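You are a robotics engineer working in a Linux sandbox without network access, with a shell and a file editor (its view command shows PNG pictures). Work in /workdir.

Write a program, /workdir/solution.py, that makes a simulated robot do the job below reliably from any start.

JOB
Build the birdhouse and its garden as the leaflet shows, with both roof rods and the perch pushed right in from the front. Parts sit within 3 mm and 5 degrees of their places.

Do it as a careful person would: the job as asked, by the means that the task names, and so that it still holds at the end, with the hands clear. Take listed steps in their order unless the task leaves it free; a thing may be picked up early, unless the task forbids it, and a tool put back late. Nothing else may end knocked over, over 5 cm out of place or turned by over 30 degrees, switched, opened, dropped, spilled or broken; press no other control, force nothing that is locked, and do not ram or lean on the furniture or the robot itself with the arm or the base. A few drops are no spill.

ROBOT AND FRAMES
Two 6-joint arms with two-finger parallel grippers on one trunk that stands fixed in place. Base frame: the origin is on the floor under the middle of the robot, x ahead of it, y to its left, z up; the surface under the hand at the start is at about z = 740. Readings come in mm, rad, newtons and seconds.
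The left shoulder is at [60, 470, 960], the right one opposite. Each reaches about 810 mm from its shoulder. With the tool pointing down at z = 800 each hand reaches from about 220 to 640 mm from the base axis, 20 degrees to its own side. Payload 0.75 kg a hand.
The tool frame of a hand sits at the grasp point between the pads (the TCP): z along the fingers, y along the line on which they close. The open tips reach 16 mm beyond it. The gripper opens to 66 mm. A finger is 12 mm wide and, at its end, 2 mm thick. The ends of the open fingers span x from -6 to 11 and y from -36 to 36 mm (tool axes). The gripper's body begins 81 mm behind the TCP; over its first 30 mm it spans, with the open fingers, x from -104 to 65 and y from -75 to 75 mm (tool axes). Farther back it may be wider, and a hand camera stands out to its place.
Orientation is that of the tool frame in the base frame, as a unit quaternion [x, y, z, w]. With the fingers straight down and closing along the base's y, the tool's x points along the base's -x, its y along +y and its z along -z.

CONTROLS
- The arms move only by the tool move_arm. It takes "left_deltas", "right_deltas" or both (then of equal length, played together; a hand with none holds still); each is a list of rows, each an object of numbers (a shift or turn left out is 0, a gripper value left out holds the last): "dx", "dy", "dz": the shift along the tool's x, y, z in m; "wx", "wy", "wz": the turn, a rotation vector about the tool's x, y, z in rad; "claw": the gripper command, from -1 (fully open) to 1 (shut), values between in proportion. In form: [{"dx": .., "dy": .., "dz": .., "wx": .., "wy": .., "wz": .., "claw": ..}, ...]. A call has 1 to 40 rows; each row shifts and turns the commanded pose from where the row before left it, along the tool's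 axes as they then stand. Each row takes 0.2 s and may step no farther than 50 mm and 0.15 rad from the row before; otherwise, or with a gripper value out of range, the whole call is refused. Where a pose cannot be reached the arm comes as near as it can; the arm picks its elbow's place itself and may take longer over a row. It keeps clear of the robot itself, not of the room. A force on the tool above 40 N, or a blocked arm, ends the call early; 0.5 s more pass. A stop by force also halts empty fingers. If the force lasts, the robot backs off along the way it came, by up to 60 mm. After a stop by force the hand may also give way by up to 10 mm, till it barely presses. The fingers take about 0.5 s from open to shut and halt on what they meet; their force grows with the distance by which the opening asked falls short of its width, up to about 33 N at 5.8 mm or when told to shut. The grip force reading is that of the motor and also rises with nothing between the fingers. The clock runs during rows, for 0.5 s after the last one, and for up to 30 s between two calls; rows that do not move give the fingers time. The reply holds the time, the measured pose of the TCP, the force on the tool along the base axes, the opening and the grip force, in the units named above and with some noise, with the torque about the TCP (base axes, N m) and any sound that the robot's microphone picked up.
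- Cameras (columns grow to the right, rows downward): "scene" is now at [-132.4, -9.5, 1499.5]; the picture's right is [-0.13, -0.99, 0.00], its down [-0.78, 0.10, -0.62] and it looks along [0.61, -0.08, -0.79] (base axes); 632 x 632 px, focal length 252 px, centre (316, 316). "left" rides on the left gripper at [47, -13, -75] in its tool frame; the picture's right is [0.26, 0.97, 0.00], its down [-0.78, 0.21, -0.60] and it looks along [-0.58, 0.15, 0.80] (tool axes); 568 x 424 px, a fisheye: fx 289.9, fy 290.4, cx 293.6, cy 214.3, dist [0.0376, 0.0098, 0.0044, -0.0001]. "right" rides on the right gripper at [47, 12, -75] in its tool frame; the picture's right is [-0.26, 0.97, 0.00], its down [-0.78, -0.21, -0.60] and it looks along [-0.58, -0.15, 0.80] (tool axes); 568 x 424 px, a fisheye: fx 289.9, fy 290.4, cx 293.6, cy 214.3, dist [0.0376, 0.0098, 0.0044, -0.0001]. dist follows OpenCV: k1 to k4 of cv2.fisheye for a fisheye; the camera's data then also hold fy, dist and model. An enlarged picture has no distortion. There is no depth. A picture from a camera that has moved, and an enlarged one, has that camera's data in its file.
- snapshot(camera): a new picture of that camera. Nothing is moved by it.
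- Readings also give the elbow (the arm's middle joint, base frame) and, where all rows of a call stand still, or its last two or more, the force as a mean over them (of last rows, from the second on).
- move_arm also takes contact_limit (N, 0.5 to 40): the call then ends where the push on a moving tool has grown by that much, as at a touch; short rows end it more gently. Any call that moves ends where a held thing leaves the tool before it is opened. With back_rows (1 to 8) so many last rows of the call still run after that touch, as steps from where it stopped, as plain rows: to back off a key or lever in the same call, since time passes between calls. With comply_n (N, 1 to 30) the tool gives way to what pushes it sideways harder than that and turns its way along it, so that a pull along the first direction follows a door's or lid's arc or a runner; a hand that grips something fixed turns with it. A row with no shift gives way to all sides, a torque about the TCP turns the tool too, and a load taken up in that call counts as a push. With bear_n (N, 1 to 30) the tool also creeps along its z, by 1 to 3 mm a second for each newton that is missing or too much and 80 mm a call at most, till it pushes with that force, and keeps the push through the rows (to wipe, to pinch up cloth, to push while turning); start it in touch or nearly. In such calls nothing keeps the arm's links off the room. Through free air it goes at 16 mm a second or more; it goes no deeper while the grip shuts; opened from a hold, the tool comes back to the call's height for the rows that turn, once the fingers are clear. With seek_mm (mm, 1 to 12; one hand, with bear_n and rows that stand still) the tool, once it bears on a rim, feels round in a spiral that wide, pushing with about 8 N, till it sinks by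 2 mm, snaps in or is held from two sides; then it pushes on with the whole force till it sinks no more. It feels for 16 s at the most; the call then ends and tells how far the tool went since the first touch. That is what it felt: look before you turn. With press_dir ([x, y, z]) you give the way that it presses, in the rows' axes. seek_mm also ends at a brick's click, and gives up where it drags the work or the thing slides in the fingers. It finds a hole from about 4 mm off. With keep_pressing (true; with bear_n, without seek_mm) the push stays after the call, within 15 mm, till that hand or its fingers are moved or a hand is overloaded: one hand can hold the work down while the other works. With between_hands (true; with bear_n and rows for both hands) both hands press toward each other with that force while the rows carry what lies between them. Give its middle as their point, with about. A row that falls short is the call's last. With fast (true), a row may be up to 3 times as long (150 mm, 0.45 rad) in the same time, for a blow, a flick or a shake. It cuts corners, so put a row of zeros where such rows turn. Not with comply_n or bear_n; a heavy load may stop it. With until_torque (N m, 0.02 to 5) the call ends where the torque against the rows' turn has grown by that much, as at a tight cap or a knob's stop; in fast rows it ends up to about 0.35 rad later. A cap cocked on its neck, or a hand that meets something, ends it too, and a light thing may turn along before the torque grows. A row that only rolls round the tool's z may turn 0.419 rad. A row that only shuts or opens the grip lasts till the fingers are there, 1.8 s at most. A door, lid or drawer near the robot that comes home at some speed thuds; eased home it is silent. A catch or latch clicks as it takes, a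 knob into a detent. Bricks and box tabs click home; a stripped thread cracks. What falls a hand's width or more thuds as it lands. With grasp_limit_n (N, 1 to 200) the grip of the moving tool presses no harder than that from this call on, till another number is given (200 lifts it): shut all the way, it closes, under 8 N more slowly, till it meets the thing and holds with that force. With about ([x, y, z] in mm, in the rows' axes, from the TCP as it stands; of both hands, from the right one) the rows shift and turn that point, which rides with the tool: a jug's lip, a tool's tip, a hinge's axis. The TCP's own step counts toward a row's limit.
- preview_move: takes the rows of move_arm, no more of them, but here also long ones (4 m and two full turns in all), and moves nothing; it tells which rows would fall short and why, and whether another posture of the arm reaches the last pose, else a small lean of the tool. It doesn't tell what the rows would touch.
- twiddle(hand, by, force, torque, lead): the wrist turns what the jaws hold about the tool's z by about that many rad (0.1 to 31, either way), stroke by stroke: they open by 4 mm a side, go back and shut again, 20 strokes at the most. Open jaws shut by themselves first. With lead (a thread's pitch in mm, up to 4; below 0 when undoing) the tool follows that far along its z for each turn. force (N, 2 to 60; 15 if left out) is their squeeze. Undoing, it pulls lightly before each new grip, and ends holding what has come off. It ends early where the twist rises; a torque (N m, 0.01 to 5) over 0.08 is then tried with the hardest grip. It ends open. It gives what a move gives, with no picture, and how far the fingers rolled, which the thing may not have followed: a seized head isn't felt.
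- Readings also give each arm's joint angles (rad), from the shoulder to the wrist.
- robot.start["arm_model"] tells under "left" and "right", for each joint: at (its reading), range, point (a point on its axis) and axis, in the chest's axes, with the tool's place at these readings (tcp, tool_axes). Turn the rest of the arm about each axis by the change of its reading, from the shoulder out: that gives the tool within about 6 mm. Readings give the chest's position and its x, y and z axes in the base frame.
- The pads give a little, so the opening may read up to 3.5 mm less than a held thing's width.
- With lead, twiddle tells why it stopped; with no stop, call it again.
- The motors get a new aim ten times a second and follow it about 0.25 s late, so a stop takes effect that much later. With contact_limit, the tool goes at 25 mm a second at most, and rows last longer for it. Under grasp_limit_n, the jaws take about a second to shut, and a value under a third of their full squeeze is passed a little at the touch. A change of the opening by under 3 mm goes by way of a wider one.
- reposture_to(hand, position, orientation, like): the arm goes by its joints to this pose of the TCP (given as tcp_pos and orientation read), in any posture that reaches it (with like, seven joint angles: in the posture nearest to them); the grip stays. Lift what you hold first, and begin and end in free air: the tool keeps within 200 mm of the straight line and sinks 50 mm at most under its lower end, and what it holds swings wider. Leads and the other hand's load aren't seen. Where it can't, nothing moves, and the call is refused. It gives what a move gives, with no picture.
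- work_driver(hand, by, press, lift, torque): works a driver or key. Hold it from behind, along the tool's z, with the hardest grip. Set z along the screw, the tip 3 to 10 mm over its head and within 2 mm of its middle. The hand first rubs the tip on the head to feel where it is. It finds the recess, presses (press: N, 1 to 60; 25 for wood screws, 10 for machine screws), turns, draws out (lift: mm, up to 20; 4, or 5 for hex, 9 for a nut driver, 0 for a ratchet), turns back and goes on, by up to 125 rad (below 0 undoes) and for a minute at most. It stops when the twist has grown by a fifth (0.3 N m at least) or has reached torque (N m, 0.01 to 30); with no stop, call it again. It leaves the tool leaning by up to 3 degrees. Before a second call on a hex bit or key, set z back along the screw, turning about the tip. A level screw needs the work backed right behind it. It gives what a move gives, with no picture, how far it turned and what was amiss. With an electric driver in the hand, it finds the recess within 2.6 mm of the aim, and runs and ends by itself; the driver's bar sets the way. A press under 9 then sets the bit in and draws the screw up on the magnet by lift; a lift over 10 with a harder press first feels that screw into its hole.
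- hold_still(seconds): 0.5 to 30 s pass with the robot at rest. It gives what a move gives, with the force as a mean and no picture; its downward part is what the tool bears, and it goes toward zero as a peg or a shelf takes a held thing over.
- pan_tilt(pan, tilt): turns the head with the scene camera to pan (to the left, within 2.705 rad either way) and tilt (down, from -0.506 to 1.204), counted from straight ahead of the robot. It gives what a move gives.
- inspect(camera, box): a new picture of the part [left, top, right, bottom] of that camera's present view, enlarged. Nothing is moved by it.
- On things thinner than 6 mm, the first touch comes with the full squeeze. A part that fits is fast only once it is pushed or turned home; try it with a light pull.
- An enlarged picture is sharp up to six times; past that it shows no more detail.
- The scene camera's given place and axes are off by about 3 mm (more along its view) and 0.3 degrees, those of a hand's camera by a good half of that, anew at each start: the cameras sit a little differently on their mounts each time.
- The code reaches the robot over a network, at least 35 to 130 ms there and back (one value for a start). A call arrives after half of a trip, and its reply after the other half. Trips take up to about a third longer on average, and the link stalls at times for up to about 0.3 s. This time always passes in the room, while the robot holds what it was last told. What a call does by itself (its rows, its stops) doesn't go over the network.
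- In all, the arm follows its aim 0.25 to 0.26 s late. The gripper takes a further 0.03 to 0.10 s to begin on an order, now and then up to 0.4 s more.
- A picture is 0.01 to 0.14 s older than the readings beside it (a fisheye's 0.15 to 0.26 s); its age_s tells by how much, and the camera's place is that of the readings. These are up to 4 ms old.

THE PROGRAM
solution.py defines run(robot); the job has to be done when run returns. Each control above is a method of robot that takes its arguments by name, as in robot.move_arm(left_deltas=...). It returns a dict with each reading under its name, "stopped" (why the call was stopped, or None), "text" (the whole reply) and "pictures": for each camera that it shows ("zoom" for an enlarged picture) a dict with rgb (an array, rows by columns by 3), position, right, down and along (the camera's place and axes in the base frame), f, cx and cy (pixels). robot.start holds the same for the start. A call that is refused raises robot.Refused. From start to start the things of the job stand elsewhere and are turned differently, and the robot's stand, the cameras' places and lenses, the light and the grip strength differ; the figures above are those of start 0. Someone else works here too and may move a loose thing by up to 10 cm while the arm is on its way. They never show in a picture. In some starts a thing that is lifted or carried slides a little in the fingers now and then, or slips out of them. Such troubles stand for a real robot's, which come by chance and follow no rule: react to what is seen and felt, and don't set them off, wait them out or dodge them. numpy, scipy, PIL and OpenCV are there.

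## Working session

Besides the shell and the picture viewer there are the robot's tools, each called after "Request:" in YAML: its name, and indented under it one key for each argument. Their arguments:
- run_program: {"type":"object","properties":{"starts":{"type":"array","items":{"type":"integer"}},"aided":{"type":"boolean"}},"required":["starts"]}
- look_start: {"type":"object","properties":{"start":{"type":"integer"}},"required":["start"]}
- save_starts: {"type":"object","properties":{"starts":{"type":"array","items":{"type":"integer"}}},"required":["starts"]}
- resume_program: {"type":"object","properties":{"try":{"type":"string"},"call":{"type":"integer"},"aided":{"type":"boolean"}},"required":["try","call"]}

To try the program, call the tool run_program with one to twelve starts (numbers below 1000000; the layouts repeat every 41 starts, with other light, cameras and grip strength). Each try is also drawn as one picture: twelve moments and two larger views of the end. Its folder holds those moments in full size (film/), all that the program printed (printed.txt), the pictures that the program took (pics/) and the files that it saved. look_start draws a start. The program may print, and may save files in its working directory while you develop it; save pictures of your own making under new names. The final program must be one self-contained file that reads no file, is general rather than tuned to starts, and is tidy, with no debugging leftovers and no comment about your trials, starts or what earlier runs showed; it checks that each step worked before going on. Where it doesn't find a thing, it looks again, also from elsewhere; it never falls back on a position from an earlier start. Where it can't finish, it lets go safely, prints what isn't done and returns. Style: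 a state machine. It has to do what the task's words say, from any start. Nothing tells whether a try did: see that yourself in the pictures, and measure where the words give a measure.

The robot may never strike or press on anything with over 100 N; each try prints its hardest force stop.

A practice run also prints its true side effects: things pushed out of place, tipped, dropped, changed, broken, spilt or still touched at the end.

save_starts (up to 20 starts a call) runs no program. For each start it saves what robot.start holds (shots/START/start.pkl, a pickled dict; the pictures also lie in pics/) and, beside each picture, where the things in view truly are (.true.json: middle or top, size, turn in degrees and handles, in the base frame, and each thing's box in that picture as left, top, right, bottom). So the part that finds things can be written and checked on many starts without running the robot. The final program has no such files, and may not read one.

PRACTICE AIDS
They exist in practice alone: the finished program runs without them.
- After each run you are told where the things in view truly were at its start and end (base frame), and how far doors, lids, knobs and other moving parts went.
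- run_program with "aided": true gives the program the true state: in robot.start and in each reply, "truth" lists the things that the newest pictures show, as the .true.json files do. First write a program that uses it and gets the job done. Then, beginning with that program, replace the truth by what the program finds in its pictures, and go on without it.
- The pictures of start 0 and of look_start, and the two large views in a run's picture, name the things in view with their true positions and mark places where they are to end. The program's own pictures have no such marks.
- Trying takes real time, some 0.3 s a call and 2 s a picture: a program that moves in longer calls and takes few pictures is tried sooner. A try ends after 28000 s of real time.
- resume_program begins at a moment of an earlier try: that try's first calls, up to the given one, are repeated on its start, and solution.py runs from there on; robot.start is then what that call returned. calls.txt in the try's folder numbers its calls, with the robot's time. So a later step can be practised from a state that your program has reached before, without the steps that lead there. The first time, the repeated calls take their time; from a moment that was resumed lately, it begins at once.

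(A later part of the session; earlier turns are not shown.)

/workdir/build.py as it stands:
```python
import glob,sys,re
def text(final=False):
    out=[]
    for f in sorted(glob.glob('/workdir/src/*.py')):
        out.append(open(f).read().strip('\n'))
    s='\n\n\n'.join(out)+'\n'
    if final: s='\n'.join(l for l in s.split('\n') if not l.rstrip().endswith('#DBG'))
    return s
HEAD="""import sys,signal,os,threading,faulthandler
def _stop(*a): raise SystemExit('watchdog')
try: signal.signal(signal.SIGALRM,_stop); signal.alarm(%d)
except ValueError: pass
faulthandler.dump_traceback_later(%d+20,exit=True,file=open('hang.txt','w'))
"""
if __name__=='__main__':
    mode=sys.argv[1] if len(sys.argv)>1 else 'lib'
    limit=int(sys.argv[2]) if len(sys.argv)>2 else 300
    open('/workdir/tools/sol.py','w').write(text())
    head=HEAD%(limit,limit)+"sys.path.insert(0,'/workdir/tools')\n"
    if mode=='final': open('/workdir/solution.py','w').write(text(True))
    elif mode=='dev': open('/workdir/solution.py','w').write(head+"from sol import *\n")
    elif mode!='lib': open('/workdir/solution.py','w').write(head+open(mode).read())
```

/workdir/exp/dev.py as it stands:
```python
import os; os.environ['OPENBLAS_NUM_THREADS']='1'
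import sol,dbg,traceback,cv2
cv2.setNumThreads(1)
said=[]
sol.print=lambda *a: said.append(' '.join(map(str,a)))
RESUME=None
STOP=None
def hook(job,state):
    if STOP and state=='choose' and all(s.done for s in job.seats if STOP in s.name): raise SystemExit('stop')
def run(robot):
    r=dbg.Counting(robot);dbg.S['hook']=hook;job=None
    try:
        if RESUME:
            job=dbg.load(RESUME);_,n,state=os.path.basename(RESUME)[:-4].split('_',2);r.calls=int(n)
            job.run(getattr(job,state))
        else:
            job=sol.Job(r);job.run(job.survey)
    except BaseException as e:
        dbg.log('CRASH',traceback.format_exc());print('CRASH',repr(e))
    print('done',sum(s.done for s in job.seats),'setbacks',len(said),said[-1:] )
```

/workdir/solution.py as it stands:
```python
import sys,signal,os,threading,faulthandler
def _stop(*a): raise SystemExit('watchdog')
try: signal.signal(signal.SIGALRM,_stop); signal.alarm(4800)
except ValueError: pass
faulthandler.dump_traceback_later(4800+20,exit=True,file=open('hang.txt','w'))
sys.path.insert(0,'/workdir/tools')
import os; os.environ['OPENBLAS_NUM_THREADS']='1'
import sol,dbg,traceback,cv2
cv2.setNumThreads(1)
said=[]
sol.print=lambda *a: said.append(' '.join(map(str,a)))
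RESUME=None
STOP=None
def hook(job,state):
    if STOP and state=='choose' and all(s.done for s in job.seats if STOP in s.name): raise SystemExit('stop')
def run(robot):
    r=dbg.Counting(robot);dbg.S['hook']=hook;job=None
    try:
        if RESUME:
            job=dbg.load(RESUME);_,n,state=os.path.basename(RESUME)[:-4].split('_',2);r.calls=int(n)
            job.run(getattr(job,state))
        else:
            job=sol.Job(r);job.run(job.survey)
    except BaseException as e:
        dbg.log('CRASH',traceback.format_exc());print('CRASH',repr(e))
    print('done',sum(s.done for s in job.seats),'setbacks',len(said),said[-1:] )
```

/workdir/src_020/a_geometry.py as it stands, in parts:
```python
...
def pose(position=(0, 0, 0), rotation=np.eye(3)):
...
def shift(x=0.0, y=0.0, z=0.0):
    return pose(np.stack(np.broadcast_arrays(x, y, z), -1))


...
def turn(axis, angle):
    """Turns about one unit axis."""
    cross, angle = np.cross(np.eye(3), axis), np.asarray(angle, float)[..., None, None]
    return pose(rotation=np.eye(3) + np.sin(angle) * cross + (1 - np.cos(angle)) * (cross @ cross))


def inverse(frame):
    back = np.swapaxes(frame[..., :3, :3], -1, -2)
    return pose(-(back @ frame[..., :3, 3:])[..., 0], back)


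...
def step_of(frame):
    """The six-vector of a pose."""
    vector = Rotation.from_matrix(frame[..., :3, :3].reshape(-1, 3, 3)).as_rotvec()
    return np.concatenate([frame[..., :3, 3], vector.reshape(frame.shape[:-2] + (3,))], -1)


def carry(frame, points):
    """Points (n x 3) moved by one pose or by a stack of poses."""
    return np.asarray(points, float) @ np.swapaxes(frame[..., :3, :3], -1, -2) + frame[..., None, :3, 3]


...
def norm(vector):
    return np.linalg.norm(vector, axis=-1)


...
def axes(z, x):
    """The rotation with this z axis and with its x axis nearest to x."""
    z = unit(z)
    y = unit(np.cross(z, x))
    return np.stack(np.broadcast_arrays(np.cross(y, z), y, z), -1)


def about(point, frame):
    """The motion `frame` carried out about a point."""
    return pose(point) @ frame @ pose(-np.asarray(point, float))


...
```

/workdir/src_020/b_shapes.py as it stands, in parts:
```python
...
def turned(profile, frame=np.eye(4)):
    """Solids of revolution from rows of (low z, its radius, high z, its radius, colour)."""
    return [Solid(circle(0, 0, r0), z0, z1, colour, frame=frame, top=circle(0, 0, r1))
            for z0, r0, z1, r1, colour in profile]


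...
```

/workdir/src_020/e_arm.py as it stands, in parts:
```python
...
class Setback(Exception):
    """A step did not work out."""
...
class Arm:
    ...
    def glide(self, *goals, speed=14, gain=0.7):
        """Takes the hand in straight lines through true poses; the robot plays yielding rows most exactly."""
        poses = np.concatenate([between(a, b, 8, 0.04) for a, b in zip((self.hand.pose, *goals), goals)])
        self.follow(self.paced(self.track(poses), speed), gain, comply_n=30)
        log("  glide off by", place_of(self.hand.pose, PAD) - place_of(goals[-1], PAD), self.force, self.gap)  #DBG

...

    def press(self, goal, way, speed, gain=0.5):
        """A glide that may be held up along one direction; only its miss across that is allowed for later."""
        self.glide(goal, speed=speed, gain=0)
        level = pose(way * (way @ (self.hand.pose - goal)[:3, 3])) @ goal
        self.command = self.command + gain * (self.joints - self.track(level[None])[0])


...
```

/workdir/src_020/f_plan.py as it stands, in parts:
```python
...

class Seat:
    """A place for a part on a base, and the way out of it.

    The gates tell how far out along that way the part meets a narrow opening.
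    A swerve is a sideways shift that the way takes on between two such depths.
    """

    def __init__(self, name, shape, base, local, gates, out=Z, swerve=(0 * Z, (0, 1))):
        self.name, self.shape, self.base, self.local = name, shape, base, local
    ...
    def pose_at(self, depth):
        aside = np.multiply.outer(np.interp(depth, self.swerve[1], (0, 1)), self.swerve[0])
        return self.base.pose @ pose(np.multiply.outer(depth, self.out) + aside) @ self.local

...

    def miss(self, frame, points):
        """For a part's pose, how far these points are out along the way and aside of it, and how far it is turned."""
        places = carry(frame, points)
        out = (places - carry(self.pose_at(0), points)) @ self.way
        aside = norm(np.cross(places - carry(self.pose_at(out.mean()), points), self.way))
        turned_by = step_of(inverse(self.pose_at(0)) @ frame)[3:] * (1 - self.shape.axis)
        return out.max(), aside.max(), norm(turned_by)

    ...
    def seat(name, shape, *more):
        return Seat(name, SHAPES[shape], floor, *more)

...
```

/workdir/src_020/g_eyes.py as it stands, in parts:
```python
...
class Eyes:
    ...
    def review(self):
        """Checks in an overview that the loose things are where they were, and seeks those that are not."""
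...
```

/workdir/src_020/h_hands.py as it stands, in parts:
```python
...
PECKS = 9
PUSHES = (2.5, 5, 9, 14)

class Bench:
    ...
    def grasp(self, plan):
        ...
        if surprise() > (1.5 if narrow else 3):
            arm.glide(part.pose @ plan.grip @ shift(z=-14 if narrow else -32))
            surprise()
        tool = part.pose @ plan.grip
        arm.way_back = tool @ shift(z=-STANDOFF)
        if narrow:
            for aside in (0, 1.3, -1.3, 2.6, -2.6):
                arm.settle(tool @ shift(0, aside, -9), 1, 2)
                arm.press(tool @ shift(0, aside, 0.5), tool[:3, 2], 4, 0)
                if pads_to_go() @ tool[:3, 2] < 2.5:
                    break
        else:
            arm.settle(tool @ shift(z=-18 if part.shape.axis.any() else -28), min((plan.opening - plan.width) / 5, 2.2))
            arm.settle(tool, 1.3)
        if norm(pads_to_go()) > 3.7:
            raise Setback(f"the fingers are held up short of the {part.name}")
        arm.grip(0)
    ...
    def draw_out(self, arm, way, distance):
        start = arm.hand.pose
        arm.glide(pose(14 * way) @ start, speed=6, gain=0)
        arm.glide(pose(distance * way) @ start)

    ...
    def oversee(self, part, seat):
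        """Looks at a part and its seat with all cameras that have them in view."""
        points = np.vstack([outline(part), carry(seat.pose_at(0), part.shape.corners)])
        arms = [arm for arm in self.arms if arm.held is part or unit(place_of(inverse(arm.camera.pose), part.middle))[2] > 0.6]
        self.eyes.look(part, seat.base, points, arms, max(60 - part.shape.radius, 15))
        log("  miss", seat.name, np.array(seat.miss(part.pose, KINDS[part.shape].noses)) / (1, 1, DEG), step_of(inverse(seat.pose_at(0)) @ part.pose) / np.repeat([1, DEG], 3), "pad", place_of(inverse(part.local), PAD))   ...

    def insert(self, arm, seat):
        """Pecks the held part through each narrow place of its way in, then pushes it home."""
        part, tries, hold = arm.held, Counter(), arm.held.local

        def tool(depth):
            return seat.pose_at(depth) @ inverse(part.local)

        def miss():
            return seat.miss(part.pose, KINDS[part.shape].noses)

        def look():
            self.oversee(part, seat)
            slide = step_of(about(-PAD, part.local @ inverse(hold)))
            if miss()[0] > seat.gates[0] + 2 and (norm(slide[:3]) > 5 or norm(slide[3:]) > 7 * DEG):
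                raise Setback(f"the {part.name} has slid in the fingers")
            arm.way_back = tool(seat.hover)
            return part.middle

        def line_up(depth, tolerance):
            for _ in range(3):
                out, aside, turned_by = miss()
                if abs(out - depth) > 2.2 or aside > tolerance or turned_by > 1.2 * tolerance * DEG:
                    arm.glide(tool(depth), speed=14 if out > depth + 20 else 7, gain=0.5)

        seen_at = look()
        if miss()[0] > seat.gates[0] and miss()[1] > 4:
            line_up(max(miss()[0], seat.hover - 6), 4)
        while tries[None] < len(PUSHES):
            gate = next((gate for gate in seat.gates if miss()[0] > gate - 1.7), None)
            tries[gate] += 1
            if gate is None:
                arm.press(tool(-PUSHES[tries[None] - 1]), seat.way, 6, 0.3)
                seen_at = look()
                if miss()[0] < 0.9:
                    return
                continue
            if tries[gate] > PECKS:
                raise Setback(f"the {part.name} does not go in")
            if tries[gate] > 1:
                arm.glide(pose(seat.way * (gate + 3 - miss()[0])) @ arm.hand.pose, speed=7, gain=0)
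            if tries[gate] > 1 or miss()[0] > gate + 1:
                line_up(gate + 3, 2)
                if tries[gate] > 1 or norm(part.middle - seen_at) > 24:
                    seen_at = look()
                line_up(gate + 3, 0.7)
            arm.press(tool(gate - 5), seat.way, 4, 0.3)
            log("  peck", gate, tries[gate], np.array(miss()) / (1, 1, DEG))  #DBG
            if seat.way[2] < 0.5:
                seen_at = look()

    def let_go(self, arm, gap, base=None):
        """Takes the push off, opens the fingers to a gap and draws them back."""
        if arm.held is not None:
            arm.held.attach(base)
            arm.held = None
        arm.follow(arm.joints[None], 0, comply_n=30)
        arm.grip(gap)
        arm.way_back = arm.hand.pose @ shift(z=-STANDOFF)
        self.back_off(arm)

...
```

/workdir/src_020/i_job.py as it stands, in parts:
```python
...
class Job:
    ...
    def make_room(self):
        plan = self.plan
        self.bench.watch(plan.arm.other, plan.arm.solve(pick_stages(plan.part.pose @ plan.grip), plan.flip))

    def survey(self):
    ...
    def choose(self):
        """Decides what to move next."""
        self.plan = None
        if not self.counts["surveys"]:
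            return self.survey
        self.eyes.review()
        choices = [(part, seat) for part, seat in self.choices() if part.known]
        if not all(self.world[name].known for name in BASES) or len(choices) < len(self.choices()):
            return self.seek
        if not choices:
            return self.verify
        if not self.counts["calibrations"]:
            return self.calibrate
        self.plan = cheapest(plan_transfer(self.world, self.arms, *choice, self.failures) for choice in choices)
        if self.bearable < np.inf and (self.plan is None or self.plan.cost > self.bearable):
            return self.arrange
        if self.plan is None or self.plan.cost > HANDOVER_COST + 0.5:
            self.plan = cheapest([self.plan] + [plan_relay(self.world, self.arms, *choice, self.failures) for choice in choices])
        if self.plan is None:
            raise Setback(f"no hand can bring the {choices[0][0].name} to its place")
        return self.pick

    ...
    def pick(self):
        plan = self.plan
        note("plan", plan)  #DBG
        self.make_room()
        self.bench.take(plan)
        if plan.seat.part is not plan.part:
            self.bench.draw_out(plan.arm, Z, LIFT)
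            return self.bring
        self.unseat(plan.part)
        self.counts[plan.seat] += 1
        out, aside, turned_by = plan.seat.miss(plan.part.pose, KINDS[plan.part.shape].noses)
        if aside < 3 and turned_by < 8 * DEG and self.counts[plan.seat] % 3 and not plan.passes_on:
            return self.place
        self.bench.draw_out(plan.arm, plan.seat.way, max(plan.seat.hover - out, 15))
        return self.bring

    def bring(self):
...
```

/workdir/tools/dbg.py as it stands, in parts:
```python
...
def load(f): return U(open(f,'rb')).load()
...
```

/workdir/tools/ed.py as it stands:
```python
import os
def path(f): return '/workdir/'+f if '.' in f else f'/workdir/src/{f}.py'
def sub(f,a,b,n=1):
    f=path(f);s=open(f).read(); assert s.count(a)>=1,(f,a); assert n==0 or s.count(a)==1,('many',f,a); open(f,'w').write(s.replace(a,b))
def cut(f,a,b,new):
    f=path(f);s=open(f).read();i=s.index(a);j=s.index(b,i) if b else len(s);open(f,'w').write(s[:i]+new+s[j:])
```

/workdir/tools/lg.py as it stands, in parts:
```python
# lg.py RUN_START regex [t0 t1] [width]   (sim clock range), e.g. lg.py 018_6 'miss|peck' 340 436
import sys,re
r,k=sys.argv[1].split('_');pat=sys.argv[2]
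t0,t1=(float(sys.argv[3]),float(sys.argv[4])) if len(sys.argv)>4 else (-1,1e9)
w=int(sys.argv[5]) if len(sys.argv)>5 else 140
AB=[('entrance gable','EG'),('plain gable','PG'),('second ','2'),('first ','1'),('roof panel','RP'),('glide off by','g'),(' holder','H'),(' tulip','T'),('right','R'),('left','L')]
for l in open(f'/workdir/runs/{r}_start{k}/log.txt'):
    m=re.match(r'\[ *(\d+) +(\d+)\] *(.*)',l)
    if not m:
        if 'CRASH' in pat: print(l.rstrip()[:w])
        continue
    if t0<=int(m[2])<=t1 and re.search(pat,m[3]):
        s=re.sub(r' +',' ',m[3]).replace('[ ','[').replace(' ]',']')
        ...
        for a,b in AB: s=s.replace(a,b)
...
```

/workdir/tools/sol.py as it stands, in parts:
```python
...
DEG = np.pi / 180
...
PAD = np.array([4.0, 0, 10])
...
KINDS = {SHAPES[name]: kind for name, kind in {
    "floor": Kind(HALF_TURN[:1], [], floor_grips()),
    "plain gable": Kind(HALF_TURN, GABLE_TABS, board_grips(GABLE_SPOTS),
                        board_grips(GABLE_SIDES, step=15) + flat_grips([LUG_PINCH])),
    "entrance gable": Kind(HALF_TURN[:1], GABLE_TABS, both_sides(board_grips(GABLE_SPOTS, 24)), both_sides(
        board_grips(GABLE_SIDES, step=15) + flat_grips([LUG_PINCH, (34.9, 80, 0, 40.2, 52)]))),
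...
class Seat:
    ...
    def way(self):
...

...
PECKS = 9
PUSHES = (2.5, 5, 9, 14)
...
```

```bash
cd /workdir && for k in 2 5 7 8 10 11 12 13 15 16; do echo "== $k: $(python3 tools/lg.py 020_$k 'miss perch|SETBACK.*perch|STATE check' | sed -n '/perch/,$p' | awk '/miss/{printf "%s/%s ", substr($4,2),$5} /SETBACK/{printf "! "} /STATE/{printf "| "}')"; done; python3 tools/lg.py 020_10 'perch|glide' 0 2000 150 | sed -n '/plan perch/,/DONE perch/p' | grep -v fit | head -40
```

```text
== 2: 34.1/2.9 11.4/0.1 -0.5/0.5 | 0.2/0.2 | | | | 0.1/0.5 
== 5: 36.0/0.2 13.4/1.1 -0.4/0.6 | 0.1/0.3 | | | | 0.1/0.5 
== 7: 34.7/1.2 11.8/0.1 -0.7/0.2 | -0.3/0.2 | | | | -0.1/0.4 
== 8: 32.5/1.8 13.2/0.5 -1.4/0.8 | -0.3/0.5 | | | 
== 10: 34.2/0.8 14.7/0.8 18.3/1.0 15.5/2.3 19.6/2.1 14.5/0.6 18.6/0.5 13.7/1.0 2.1/1.0 -0.5/0.5 | -0./0.6 | | | | 0.1/0.5 
== 11: 35.2/3.3 14.3/0.3 7.0/1.1 6.2/1.2 5.5/1.3 5.0/1.0 | 8.2/0.4 ! 8.2/0.2 6.3/1.0 5.4/2.2 5.1/1.9 4.5/1.8 | 7.0/0.4 ! 6.6/0.7 4.9/0.8 2.6/2.3 3.0/1.7 3.1/0.9 | 3.5/0.5 ! 34.5/1.2 15.1/0.9 19.0/1.3 14.7/0.6 19.3/1.2 14.2/0.4 1.8/0.5 0.5/1.6 | 1.0/0.5 | | | | 1.0/0.3 
== 12: ! ! 33.4/1.7 14.8/1.1 17.2/0.3 12.0/0.5 -0.5/0.5 | -0.3/0.2 | | | | -0.0/0.4 
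== 13: 33.9/3.6 14.2/0.3 5.0/0.7 4.7/0.8 4.2/0.7 3.5/0.7 | 6.3/0.5 ! 6.3/0.3 -0.1/0.4 | -0.2/0.4 | | | | -0.0/0.4 
== 15: 36.5/0.5 12.2/1.2 4.0/0.6 -0.9/0.4 | -0.1/0.4 | | | | 0.0/0.6 
== 16: 33.1/3.4 10.8/0.2 -0.4/0.5 | -0.1/0.6 | | | | -0.0/0.6 
602 plan perch -> perch R cost 2.7 pad [-0. -19. 5.] z [0.1 0.5 -0.9] xz -0.5 flip 1
618 g [-0.1 0.3 0.1] [-2.8 -1.8 -0.7] 21.9
620 g [0.5 0.2 1.5] [-7.1 -3.9 2.6] 22.2
621 g [1.2 1.2 1.8] [-2.6 -2.5 2.4] 22.5
623 g [0.9 1.3 2.1] [-2.5 -1. 2.5] 22.1
624 gripped perch 11.5 [-1.5 -1.9 -2.4]
626 g [-1.1 -0.7 -3.0] [-1.4 -0.6 -2.7] 11.5
627 g [-0.8 0.4 -2.8] [1.8 1.6 -1.8] 11.5
634 miss perch [34.2 0.8 0.2] [-0.7 -34.2 -0.5 0.2 -0.2 0.] pad [2.7 -17.9 4.4]
637 g [0.3 -0.8 0.9] [-0.6 -0.5 -1.9] 11.5
638 g [0.6 -0.3 1.6] [1.3 1.5 -0.7] 11.5
640 g [-0.3 -0.5 0.2] [0.9 -0.4 -1.7] 11.5
641 g [-3.2 0.9 -1.4] [-2.2 -3. -1.3] 11.5
641 miss perch [14.7 0.8 1.3] [-0.9 -14.7 -0.7 1.1 -0.2 -0.6] pad [2.7 -17.6 4.2]
644 g [0.3 0.4 0.9] [0.8 -0.4 -2.] 11.5
644 miss perch [18.3 1.0 1.5] [-1.2 -18.3 0.0 1.2 -0.0 -0.9] pad [2.7 -17.6 4.3]
647 g [-0.0 0.4 1.0] [1.2 2.1 -3.6] 11.5
648 g [1.1 -0.0 1.1] [0.1 1.3 -1.] 11.5
649 g [1.1 -0.8 -0.1] [3. 5.8 -1.5] 11.5
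651 g [-4.3 -0.3 -2.5] [-2.8 -5.8 -1.3] 11.5
651 miss perch [15.5 2.3 0.3] [-0.3 -15.5 -2.3 0.1 -0.3 0.3] pad [2.7 -17.6 4.3]
654 g [-0.9 0.3 0.6] [1.3 1.6 -2.6] 11.5
654 miss perch [19.6 2.1 0.6] [-0.3 -19.6 -1.9 -0.5 -0.1 0.3] pad [2.7 -17.6 4.3]
656 g [-0.6 -0.0 -0.3] [0.6 3.4 -3.2] 11.5
658 g [-3.2 0.3 -0.4] [-2.1 -4.8 -0.6] 11.5
658 miss perch [14.5 0.6 0.2] [-0.3 -14.5 -0.5 -0.0 -0.1 0.2] pad [2.7 -17.6 4.3]
660 g [0.2 -0.1 0.1] [1.3 4.6 -2.9] 11.5
660 miss perch [18.6 0.5 0.5] [-0.4 -18.6 -0.2 0.4 -0.1 0.3] pad [2.7 -18.1 4.2]
663 g [-2.6 0.7 0.3] [1.5 5.6 -0.7] 11.5
663 miss perch [13.7 1.0 0.3] [-0.9 -13.7 0.5 -0.1 0.3 -0.2] pad [2.6 -17.5 4.1]
666 g [-4.6 0.8 0.1] [-2.2 -1.6 -1.1] 11.4
666 miss perch [2.1 1.0 2.2] [-0.7 -2.1 0.4 1.8 -0.1 -1.2] pad [2.7 -17.5 4.4]
669 g [-5.0 0.5 -0.7] [-4.2 -7.9 0.3] 11.4
669 miss perch [-0.5 0.5 1.5] [-0.4 0.5 0.0 1.4 -0.1 -0.4] pad [2.8 -17.4 4.4]
674 g [-0.4 -2.3 -1.1] [-1.8 -4.2 -1.6] 18.3
674 miss perch [-0. 0.6 2.6] [-0.1 0.0 -0.3 2.4 -0.2 1.1] pad [4.5 24.5 -34.8]
674 DONE perch
```

```bash
cd /workdir && sed -n 26,138p src/a_geometry.py | grep -v '^$'
```

```text
def pose(position=(0, 0, 0), rotation=np.eye(3)):
    position, rotation = np.asarray(position, float), np.asarray(rotation, float)
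    result = np.zeros(np.broadcast_shapes(position.shape[:-1], rotation.shape[:-2]) + (4, 4))
    result[..., :3, :3] = rotation
    result[..., :3, 3] = position
    result[..., 3, 3] = 1
    return result
def shift(x=0.0, y=0.0, z=0.0):
    return pose(np.stack(np.broadcast_arrays(x, y, z), -1))
def spin(vector):
    """Rotation matrices of rotation vectors."""
    vector = np.array(vector, float)
    return Rotation.from_rotvec(vector.reshape(-1, 3)).as_matrix().reshape(vector.shape + (3,))
def turn(axis, angle):
    """Turns about one unit axis."""
    cross, angle = np.cross(np.eye(3), axis), np.asarray(angle, float)[..., None, None]
    return pose(rotation=np.eye(3) + np.sin(angle) * cross + (1 - np.cos(angle)) * (cross @ cross))
def inverse(frame):
    back = np.swapaxes(frame[..., :3, :3], -1, -2)
    return pose(-(back @ frame[..., :3, 3:])[..., 0], back)
def nudge(step):
    """The pose of a six-vector: a shift, then a rotation vector."""
    step = np.asarray(step, float)
    return pose(step[..., :3], spin(step[..., 3:]))
def step_of(frame):
    """The six-vector of a pose."""
    vector = Rotation.from_matrix(frame[..., :3, :3].reshape(-1, 3, 3)).as_rotvec()
    return np.concatenate([frame[..., :3, 3], vector.reshape(frame.shape[:-2] + (3,))], -1)
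def carry(frame, points):
    """Points (n x 3) moved by one pose or by a stack of poses."""
    return np.asarray(points, float) @ np.swapaxes(frame[..., :3, :3], -1, -2) + frame[..., None, :3, 3]
def place_of(frame, point):
    return frame[..., :3, :3] @ np.asarray(point, float) + frame[..., :3, 3]
def norm(vector):
    return np.linalg.norm(vector, axis=-1)
def unit(vector):
    vector = np.asarray(vector, float)
    return vector / (norm(vector)[..., None] + 1e-12)
def axes(z, x):
    """The rotation with this z axis and with its x axis nearest to x."""
    z = unit(z)
    y = unit(np.cross(z, x))
    return np.stack(np.broadcast_arrays(np.cross(y, z), y, z), -1)
def about(point, frame):
    """The motion `frame` carried out about a point."""
    return pose(point) @ frame @ pose(-np.asarray(point, float))
def adjoint(frame):
    """Turns a small step in the frame's axes into one in its parent's axes."""
    rotation = frame[:3, :3]
    result = np.zeros((6, 6))
    result[:3, :3] = result[3:, 3:] = rotation
    result[:3, 3:] = np.cross(frame[:3, 3], rotation.T).T
    return result
def doubt(millimetres, degrees, pivot=(0, 0, 0)):
    """The covariance of a pose that may shift, and turn about a pivot, by so much."""
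    root = adjoint(pose(pivot)) * np.r_[np.ones(3) * millimetres, np.ones(3) * degrees * DEG]
    return root @ root.T
def flat_doubt(millimetres, degrees):
    return doubt((millimetres, millimetres, 0), (0, 0, degrees))
def root_of(covariance):
    """A thin matrix whose product with its transpose is the pose covariance."""
    scale = np.array([1, 1, 1, 100, 100, 100.0])
    values, vectors = np.linalg.eigh(covariance * np.outer(scale, scale))
    keep = values > 1e-6
    return vectors[:, keep] * np.sqrt(values[keep]) / scale[:, None]
def between(start, end, millimetres, radians):
    """Poses on the straight way from start (left out) to end, in steps no longer than given."""
    step = step_of(inverse(start) @ end)
    count = int(max(norm(step[:3]) / millimetres, norm(step[3:]) / radians)) + 1
    return start @ nudge(np.outer(np.arange(1, count + 1) / count, step))
def heading(frame):
    return np.arctan2(frame[..., 1, 0], frame[..., 0, 0])
def flattened(frame):
    """The part of a motion that stays in its level plane."""
    return shift(*frame[:2, 3]) @ turn(Z, heading(frame))
```

```bash
cd /workdir && python3 tools/lg.py 020_11 'STATE|plan' 0 2000 150 | sed -n '/plan perch/,$p' | head -8; python3 tools/lg.py 020_13 'STATE|plan' 0 2000 150 | sed -n '/plan perch/,$p' | head -4; python3 tools/lg.py 020_10 'STATE|plan' 0 2000 150 | sed -n '/plan perch/,$p' | head -4
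```

```text
655 plan perch -> perch R cost 4.6 pad [0. 9. 5.] z [0.1 0.5 -0.9] xz 0.5 flip 1
680 STATE bring call 486
680 STATE pass_on call 486
680 plan perch -> perch L cost 3.2 pad [5. -19. 0.] z [0.6 -0.8 0.0] xz 0.0 flip 1
710 STATE bring call 501
716 STATE place call 502
741 STATE check call 531
741 STATE recover call 534
546 plan perch -> perch R cost 8.0 pad [0. -12. 3.] z [-0. 0. -1.] xz -0.0 flip 1
571 STATE bring call 525
571 STATE pass_on call 525
571 plan perch -> perch L cost 4.8 pad [2. -32. -4.] z [0.5 -0.5 0.8] xz 0.4 flip 1
602 plan perch -> perch R cost 2.7 pad [-0. -19. 5.] z [0.1 0.5 -0.9] xz -0.5 flip 1
627 STATE bring call 486
634 STATE place call 487
674 STATE check call 536
```

```bash
cd /workdir && cat > /tmp/e1.py <<'EOF'
import sys;sys.path.insert(0,'/workdir/tools')
from ed import *
cut('e_arm','    def press(self, goal','        level = pose(way','''    def press(self, goal, way, speed, stir=0):
        """A glide that may be held up along one direction; only its miss across that is allowed for later.

        With a stir it goes on round a spiral of that radius, which loosens a part that is wedged.
        """
        shares = np.linspace(0, 1, 7 * int(stir) + 1)
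        spiral = (turn(way, shares * stir * 4)[:, :3, :3] @ axes(way, X + Z)[:, 0]) * stir * shares[:, None]
        self.glide(*(pose(spiral) @ goal), goal, speed=speed, gain=0)
''')
sub('e_arm','self.command + gain * (self.joints - self.track','self.command + 0.3 * (self.joints - self.track')
sub('h_hands','arm.press(tool @ shift(0, aside, 0.5), tool[:3, 2], 4, 0)','arm.glide(tool @ shift(0, aside, 0.5), speed=4, gain=0)')
sub('f_plan','''    def miss(self, frame, points):
        """For a part's pose, how far these points are out along the way and aside of it, and how far it is turned."""
        places = carry(frame, points)
''','''    def miss(self, frame, points=None):
        """How far a part's noses, or these points, are out along the way and aside of it, and how far it is turned."""
        points = points or KINDS[self.shape].noses
        places = carry(frame, points)
''')
sub('h_hands','seat.miss(part.pose, KINDS[part.shape].noses)','seat.miss(part.pose)',0)
cut('h_hands','    def insert(self','    def let_go(','''    def insert(self, arm, seat):
        """Pecks the held part through each narrow place of its way in, then pushes it home."""
        part, tries, hold, level = arm.held, Counter(), arm.held.local, seat.way[2] < 0.5

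        def tool(depth):
            return seat.pose_at(depth) @ inverse(part.local)

        def miss():
            return seat.miss(part.pose)

        def look():
            self.oversee(part, seat)
            slide = step_of(about(-PAD, part.local @ inverse(hold)))
            if miss().out > seat.gates[0] + 2 and (norm(slide[:3]) > 5 or norm(slide[3:]) > 7 * DEG):
                raise Setback(f"the {part.name} has slid in the fingers")
            return part.middle

        def line_up(depth, tolerance):
            for _ in range(3):
                out, aside, turned_by = miss()
                if abs(out - depth) > 2.2 or aside > tolerance or turned_by > 1.2 * tolerance * DEG:
                    arm.glide(tool(depth), speed=14 if out > depth + 20 else 7, gain=0.5)

        seen_at = look()
        if miss().out > seat.gates[0] and miss().aside > 4:
            line_up(max(miss().out, seat.hover - 6), 4)
        while tries[None] < len(PUSHES):
            gate = next((gate for gate in seat.gates if miss().out > gate - 1.7), None)
            tries[gate] += 1
            if gate is None:
                beyond, speed, stir = PUSHES[tries[None] - 1]
                arm.press(tool(-beyond), seat.way, speed, stir)
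            elif tries[gate] > PECKS:
                raise Setback(f"the {part.name} does not go in")
            elif level and tries[gate] % 2 == 0 and miss().aside < 2:
                arm.press(tool(gate - 8 - tries[gate]), seat.way, 3, 2)
            else:
                if tries[gate] > 1:
                    arm.glide(pose(seat.way * (gate + (8 if level else 3) - miss().out)) @ arm.hand.pose, speed=7, gain=0)
                if tries[gate] > 1 or miss().out > gate + 1:
                    line_up(gate + 3, 2)
                    if tries[gate] > 1 or norm(part.middle - seen_at) > 24:
                        seen_at = look()
                    line_up(gate + 3, 0.7)
                arm.press(tool(gate - (7 if level else 5)), seat.way, 4)
            log("  peck", gate, tries[gate], np.array(miss()) / (1, 1, DEG))  #DBG
            if gate is None or level:
                seen_at = look()
                if miss().out < 0.9:
                    return

    def withdraw(self, arm, seat):
        """Draws the held part back along its way in, if it is there; tells whether it comes."""
        part = arm.held
        for stride in (14, 25, 50, 100):
            out, aside, _ = seat.miss(part.pose)
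            if aside > 30 or out > seat.hover - 3:
                break
            poses = seat.pose_at(np.linspace(out, min(out + stride, seat.hover), 5))
            arm.glide(*(poses[1:] @ inverse(poses[0]) @ arm.hand.pose), speed=7, gain=0)
            if out < seat.gates[0] - 3:
                self.oversee(part, seat)
                if seat.miss(part.pose).out < out + 4:
                    return False
        return True

''')
sub('h_hands','PUSHES = (2.5, 5, 9, 14)','# For each push home: how far beyond the seat it aims, its speed and its stir.\nPUSHES = [(2.5, 6, 0), (5, 3, 2), (8, 3, 4), (12, 4, 5), (14, 4, 6)]')
sub('f_plan','return out.max(), aside.max(), norm(turned_by)','return Miss(out.max(), aside.max(), norm(turned_by))')
sub('f_plan','class Seat:','Miss = namedtuple("Miss", "out aside turned")\n\n\nclass Seat:')
sub('i_job','''        out, aside, turned_by = plan.seat.miss(plan.part.pose, KINDS[plan.part.shape].noses)
        if aside < 3 and turned_by < 8 * DEG and self.counts[plan.seat] % 3 and not plan.passes_on:
            return self.place
        self.bench.draw_out(plan.arm, plan.seat.way, max(plan.seat.hover - out, 15))
        return self.bring
''','''        miss = plan.seat.miss(plan.part.pose)
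        in_line = miss.aside < 3 and miss.turned < 8 * DEG
        return self.place if in_line and self.counts[plan.seat] % 3 and not plan.passes_on else self.withdraw

    def withdraw(self):
        """Takes the held part out of its seat for a new try; one that sticks is left there."""
        if not self.bench.withdraw(self.plan.arm, self.plan.seat):
            return self.release
        self.eyes.review()
        return self.bring
''')
sub('i_job','''        plan = self.plan
        self.bench.insert(plan.arm, plan.seat)
        plan.seat.part''','''        self.bench.insert(self.plan.arm, self.plan.seat)
        return self.release

    def release(self):
        plan = self.plan
        plan.seat.part''')
sub('i_job','''            self.eyes.review()
            return self.bring
        self.plan = None''','''            return self.withdraw
        self.plan = None''')
EOF
python3 /tmp/e1.py && cat > tools/res.sh <<'EOF'
#!/bin/bash
# res.sh RUN_START CALL STATE [STOP] [limit]
r=${1%_*}; k=${1#*_}
f=/workdir/runs/${r}_start$k/dbg/job_$(printf %03d $2)_$3.pkl
ls $f || exit 1
stop=None; [ -n "$4" ] && stop="'$4'"
sed -e "s#^RESUME=.*#RESUME='$f'#" -e "s#^STOP=.*#STOP=$stop#" /workdir/exp/dev.py > /workdir/exp/dev_r.py
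cd /workdir && python3 build.py exp/dev_r.py ${5:-900}
EOF
chmod +x tools/res.sh; tools/res.sh 020_4 309 place 'right rod'; ls runs | tail -3
```

```text
/workdir/runs/020_start4/dbg/job_309_place.pkl
020_start5
020_start7
020_start8
```

Request:
resume_program:
  try: "020_start4"
  call: 309

```text
start 4: the program ran to its end; ended at 427 s after 34 calls; force stops 0; side effects: none; picture: runs/021_start4/film.png
truly, at the start (base frame, mm): birdhouse floor middle [543.0, 51.0, 749.0], turned -77.0 degrees; plain gable middle [581.0, 372.0, 818.0], turned -7.0 degrees; entrance gable middle [574.0, 316.0, 818.0], turned -7.0 degrees; side wall middle [568.0, 265.0, 796.0], turned -7.0 degrees; roof panel middle [551.0, -160.0, 787.0], turned 176.0 degrees; side wall middle [561.0, 212.0, 796.0], turned -7.0 degrees; roof panel middle [551.0, -214.0, 787.0], turned 176.0 degrees; ridge board middle [550.0, -106.0, 771.0], turned 1.0 degrees; picket fence middle [381.0, 259.0, 770.0], turned -16.0 degrees; picket fence middle [367.0, 211.0, 770.0], turned -16.0 degrees; wooden tulip middle [392.0, 415.0, 767.0], turned 51.0 degrees; roof rod middle [377.0, -164.0, 765.0], turned -5.0 degrees; roof rod middle [332.0, -160.0, 765.0], turned -5.0 degrees; perch middle [421.0, -169.0, 765.0], turned -5.0 degrees; rod rest middle [376.0, -168.0, 754.0], turned -5.0 degrees; garden holder middle [388.0, 283.0, 747.0], turned -106.0 degrees
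truly, at the end (base frame, mm): birdhouse floor middle [404.0, 71.0, 749.0], turned -77.0 degrees; plain gable middle [479.0, 88.0, 821.0], turned -77.0 degrees; entrance gable middle [384.0, 67.0, 821.0], turned -77.0 degrees; side wall middle [422.0, 128.0, 799.0], turned 13.0 degrees; roof panel middle [424.0, 115.0, 868.0], turned 102.0 degrees; side wall middle [445.0, 27.0, 799.0], turned 13.0 degrees; roof panel middle [441.0, 40.0, 868.0], turned -78.0 degrees; ridge board middle [433.0, 77.0, 892.0], turned 13.0 degrees; picket fence middle [381.0, 259.0, 770.0], turned -16.0 degrees; wooden tulip middle [658.0, 435.0, 767.0], turned -162.0 degrees; picket fence middle [367.0, 211.0, 770.0], turned -16.0 degrees; wooden tulip middle [392.0, 415.0, 767.0], turned 51.0 degrees; roof rod middle [377.0, -164.0, 765.0], turned -6.0 degrees; roof rod middle [431.0, 34.0, 873.0], turned -78.0 degrees; perch middle [422.0, -169.0, 765.0], turned -6.0 degrees; rod rest middle [376.0, -168.0, 754.0], turned -6.0 degrees
CRASH SystemExit('stop')
done 8 setbacks 0 []
```

```bash
cd /workdir; python3 tools/lg.py 021_4 'miss|peck' 0 2000 90; tools/res.sh 020_11 502 place 'perch'
```

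```text
0 miss R rod [145.4 2.5 0.7] [1.0 -145.4 6.0 -0.1 -0.2 -0.7] pad [-0.4 -9.6 2.5]
402 miss R rod [116.6 0.7 0.2] [0.3 -116.6 -0.1 -0.2 0.1 0.2] pad [-0.5 -10.0 2.7]
405 peck 113 1 [107.1 0.4 0.0]
405 miss R rod [106.3 0.5 0.2] [-0.4 -106.3 -0.5 0.2 0.2 0.0] pad [-0.8 -10.6 2.9]
408 miss R rod [23.5 1.1 0.6] [-0.2 -23.5 0.1 -0.3 -0.3 -0.5] pad [-0.6 -9.9 2.8]
413 peck 19 1 [13.6 0.7 0.2]
413 miss R rod [15.9 2.7 0.8] [0.5 -15.8 -0.7 -0.6 -0.1 -0.6] pad [-0.5 -9.4 2.7]
416 peck None 1 [1.1 3.1 0.2]
416 miss R rod [6.7 1.6 0.8] [0.1 -6.7 -0.2 0.6 0.7 0.5] pad [-0.4 -9.5 2.5]
421 peck None 2 [-2.7 2.3 0.4]
421 miss R rod [0.1 1.3 0.3] [-1.1 -0.1 0.4 0.3 1. -0.2] pad [-0.6 -9.9 2.7]
427 miss R rod [0.4 0.8 0.3] [0.3 -0.4 -0.5 0.2 1. -0.3] pad [39.8 35.1 -104.2]
/workdir/runs/020_start11/dbg/job_502_place.pkl
```

Request:
resume_program:
  try: "020_start11"
  call: 502

```text
start 11: the program ran to its end; ended at 740 s after 30 calls; force stops 0; side effects: none; picture: runs/022_start11/film.png
truly, at the start (base frame, mm): birdhouse floor middle [541.0, -31.0, 749.0], turned -87.0 degrees; plain gable middle [595.0, 350.0, 818.0], turned 0.0 degrees; entrance gable middle [596.0, 293.0, 818.0], turned 0.0 degrees; side wall middle [596.0, 242.0, 796.0], turned 0.0 degrees; roof panel middle [573.0, -261.0, 787.0], turned -175.0 degrees; side wall middle [596.0, 188.0, 796.0], turned 0.0 degrees; roof panel middle [582.0, -314.0, 787.0], turned -175.0 degrees; ridge board middle [563.0, -208.0, 771.0], turned 10.0 degrees; picket fence middle [333.0, 119.0, 770.0], turned 0.0 degrees; wooden tulip middle [324.0, -35.0, 767.0], turned 47.0 degrees; picket fence middle [333.0, 69.0, 770.0], turned 0.0 degrees; wooden tulip middle [479.0, 355.0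, 767.0], turned -31.0 degrees; roof rod middle [361.0, -269.0, 765.0], turned 0.0 degrees; roof rod middle [316.0, -268.0, 765.0], turned 0.0 degrees; perch middle [485.0, -309.0, 746.0], turned -10.0 degrees; rod rest middle [360.0, -273.0, 754.0], turned 0.0 degrees
truly, at the end (base frame, mm): birdhouse floor middle [388.0, -55.0, 749.0], turned -90.0 degrees; plain gable middle [465.0, -55.0, 821.0], turned -90.0 degrees; entrance gable middle [368.0, -55.0, 821.0], turned -90.0 degrees; roof panel middle [418.0, -93.0, 868.0], turned -90.0 degrees; side wall middle [419.0, -107.0, 799.0], turned -180.0 degrees; roof panel middle [418.0, -17.0, 868.0], turned 90.0 degrees; ridge board middle [418.0, -55.0, 892.0], turned 0.0 degrees; picket fence middle [333.0, 119.0, 770.0], turned 0.0 degrees; wooden tulip middle [333.0, 169.0, 774.0], turned -91.0 degrees; picket fence middle [333.0, 69.0, 770.0], turned 0.0 degrees; wooden tulip middle [479.0, 355.0, 767.0], turned -31.0 degrees; roof rod middle [407.0, -97.0, 873.0], turned -90.0 degrees; roof rod middle [407.0, -13.0, 873.0], turned -90.0 degrees; perch middle [350.0, -55.0, 801.0], turned 82.0 degrees; garden holder middle [333.0, 144.0, 747.0], turned -90.0 degrees; rod rest middle [360.0, -273.0, 754.0], turned 0.0 degrees
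CRASH SystemExit('stop')
done 10 setbacks 0 []
```

```bash
cd /workdir; python3 tools/lg.py 022_11 'miss|peck' 0 2000 90; python3 tools/lg.py 020_3 '' 0 2000 200 | head -24; ls runs/020_start3/pics | head -5; ls shots | tr '\n' ' '
```

```text
0 miss perch [35.2 3.3 0.4] [0.2 -35.2 3.3 0.3 0.2 0.3] pad [-1.4 -17.7 4.5]
725 peck 16 1 [14.8 3.6 0.2]
725 miss perch [15.5 3.6 0.1] [3.6 -15.5 0.0 0.1 -0.2 -0.0] pad [-1.3 -17.1 4.5]
729 miss perch [19.8 0.7 0.5] [0.6 -19.8 0.1 -0.4 -0.2 -0.2] pad [-1.3 -17.5 4.6]
732 peck 16 2 [10.0 0.4 0.3]
732 miss perch [10.2 0.5 0.2] [-0.6 -10.2 -0.1 0.2 0.2 -0.2] pad [-1.3 -17.6 4.6]
734 peck None 1 [-0.0 0.5 0.2]
734 miss perch [-0.7 0.0 0.6] [-0.1 0.7 -0.2 0.5 0.1 -0.3] pad [-1.3 -18.1 4.7]
740 miss perch [-0.1 0.2 1.7] [-0.0 0.1 -0.3 1.7 0.1 -0.2] pad [4.0 24.9 -34.5]
0 STATE survey call 0
8 table 325 736 -21
8 find floor [(15314, 0.93, [554.0, -58.0, 758.0], -91), (15198, 0.92, [554.0, -57.0, 758.0], -89), (15116, 0.92, [553.0, -59.0, 758.0], 90)]
8 fit 1 0.0s floor 452/91% | moved floor 1.0mm 1.7d (0.6s)
8 fit 2 0.0s floor 453/51% | moved 
8 fit 3 0.0s floor 452/51% | moved floor 1.0mm 1.7d (0.6s)
8 found floor [552.57 -58.14 749.] -89.38 0.91
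8 find wallH [(4892, 0.87, [297.0, 560.0, 740.0], 145), (4771, 0.86, [295.0, 560.0, 740.0], 146), (4654, 0.69, [303.0, 545.0, 740.0], 142)]
8 fit 4 0.2s wallH 99/0% PG 244/5% EG 180/2% 2wall 67/0% 1wall 136/2% | moved wallH 10.7mm 1.1d (2.1s)
8 fit 5 0.3s wallH 102/0% PG 187/2% EG 184/2% 2wall 70/1% 1wall 136/3% | moved wallH 12.5mm 1.3d (2.5s)
8 fit 6 0.3s wallH 90/0% PG 175/2% EG 192/6% 2wall 78/0% 1wall 134/1% | moved wallH 9.9mm 1.0d (2.0s)
8 fit 7 0.3s wallH 95/21% PG 199/4% EG 227/3% 2wall 141/11% 1wall 172/0% | moved wallH 4.1mm 1.2d (0.9s), 2wall 0.6mm 3.6d (1.6s)
8 fit 8 0.2s wallH 96/3% PG 218/4% EG 245/4% 2wall 123/2% 1wall 159/3% | moved wallH 8.7mm 1.5d (1.8s)
8 find roofH [(6543, 0.71, [546.0, 612.0, 740.0], -67), (6496, 0.7, [556.0, 609.0, 740.0], -66), (6347, 0.71, [538.0, 617.0, 740.0], -26)]
8 fit 9 0.1s roofH 87/1% ridge 123/0% 1RP 189/0% 2RP 223/4% | moved roofH 3.0mm 0.0d (0.7s)
8 fit 10 0.1s roofH 86/2% ridge 129/0% 1RP 193/0% 2RP 224/5% | moved roofH 7.0mm 4.0d (2.0s)
8 fit 11 0.1s roofH 87/6% ridge 126/0% 1RP 190/0% 2RP 223/0% | moved roofH 5.5mm 0.3d (1.2s)
8 fit 12 0.1s roofH 90/5% ridge 109/0% 1RP 133/0% 2RP 181/0% | moved roofH 3.7mm 1.5d (0.9s)
8 fit 13 0.1s roofH 86/1% ridge 120/0% 1RP 189/0% 2RP 222/0% | moved roofH 1.0mm 0.5d (0.3s)
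8 fit 14 0.1s roofH 86/1% ridge 119/0% 1RP 192/0% 2RP 221/0% | moved 
8 find rod rest [(6866, 0.97, [446.0, 587.0, 740.0], 90), (6864, 0.96, [478.0, 590.0, 740.0], 86), (6843, 0.96, [475.0, 591.0, 740.0], 93)]
8 fit 15 0.1s rod rest 145/21% 1rod 55/0% 2rod 59/0% | moved rod rest 5.9mm 0.4d (1.7s)
8 fit 16 0.1s rod rest 143/22% 1rod 60/0% 2rod 58/1% | moved rod rest 9.9mm 3.7d (3.0s), 2rod 1.7mm 0.2d (0.6s)
8 fit 17 0.1s rod rest 144/22% 1rod 57/0% 2rod 60/1% | moved rod rest 10.4mm 3.3d (3.1s), 2rod 1.3mm 0.8d (0.7s)
000_left.json
000_left.png
000_right.json
000_right.png
000_scene.json
0 1 10 11 12 13 14 15 16 17 18 19 2 3 4 5 6 7 8 9 Traceback (most recent call last):
  File "/workdir/tools/lg.py", line 16, in <module>
    print(m[2],s[:w])
    ~~~~~^^^^^^^^^^^^
BrokenPipeError: [Errno 32] Broken pipe
```

```bash
cd /workdir && cat > /tmp/ov.py <<'EOF'
import sys,glob;sys.path.insert(0,'/workdir/tools')
import dbg,sol,cv2,numpy as np
ims=[]
for d in sorted(glob.glob('runs/020_start*'))+sorted(glob.glob('runs/019_start*')):
    f=sorted(glob.glob(d+'/dbg/find_001_*'))[0]
    e,b,v=dbg.load(f)
    im=cv2.resize(v.raw,(330,330))[50:290].copy();cv2.putText(im,d[5:],(4,16),0,0.5,(255,255,0),2);ims.append(im)
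cv2.imwrite('v/a.png',np.vstack([np.hstack(ims[i:i+4]) for i in range(0,16,4)])[...,::-1])
EOF
python3 /tmp/ov.py
```

```text
Traceback (most recent call last):
  File "/tmp/ov.py", line 5, in <module>
    f=sorted(glob.glob(d+'/dbg/find_001_*'))[0]
      ~~~~~~~~~~~~~~~~~~~~~~~~~~~~~~~~~~~~~~^^^
IndexError: list index out of range
```

View /workdir/v/a.png

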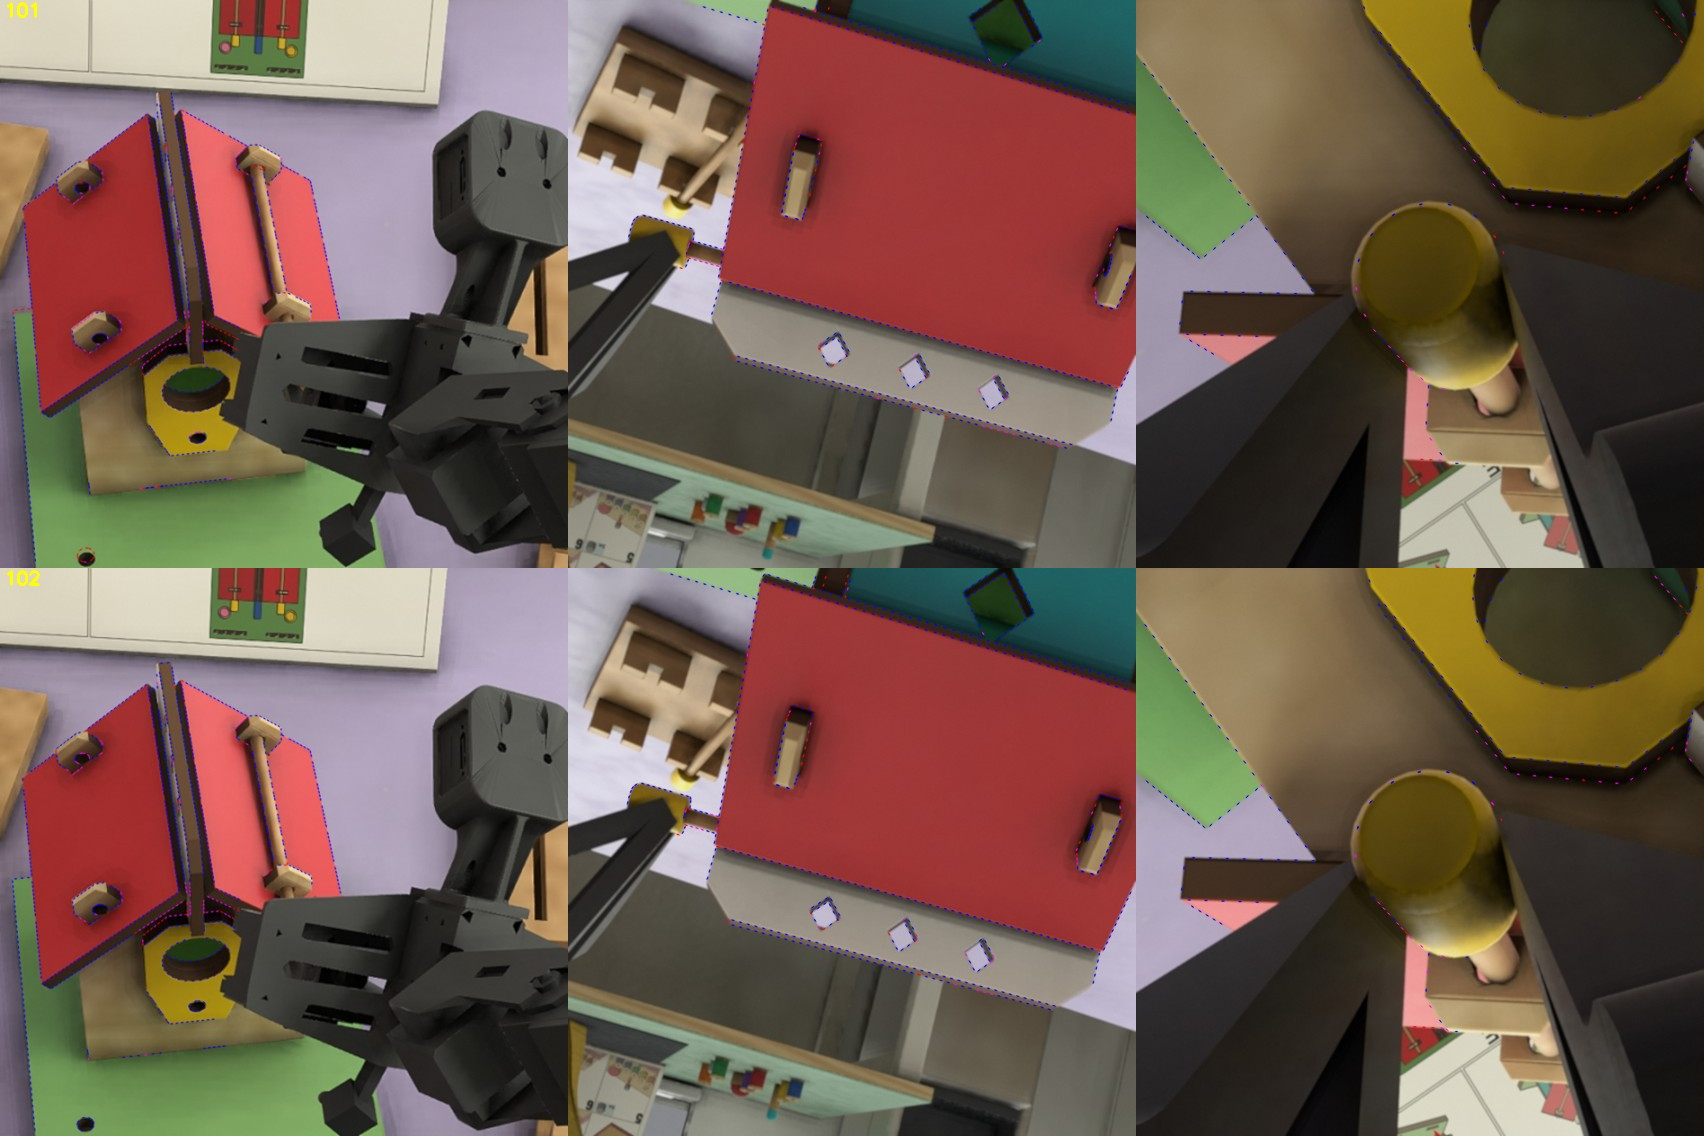

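```bash
cd /workdir && sed -i "s/+sorted(glob.glob('runs\/019_start\*'))//; s/range(0,16,4)/range(0,12,4)/" /tmp/ov.py && python3 /tmp/ov.py
```

```text
(no output)
```

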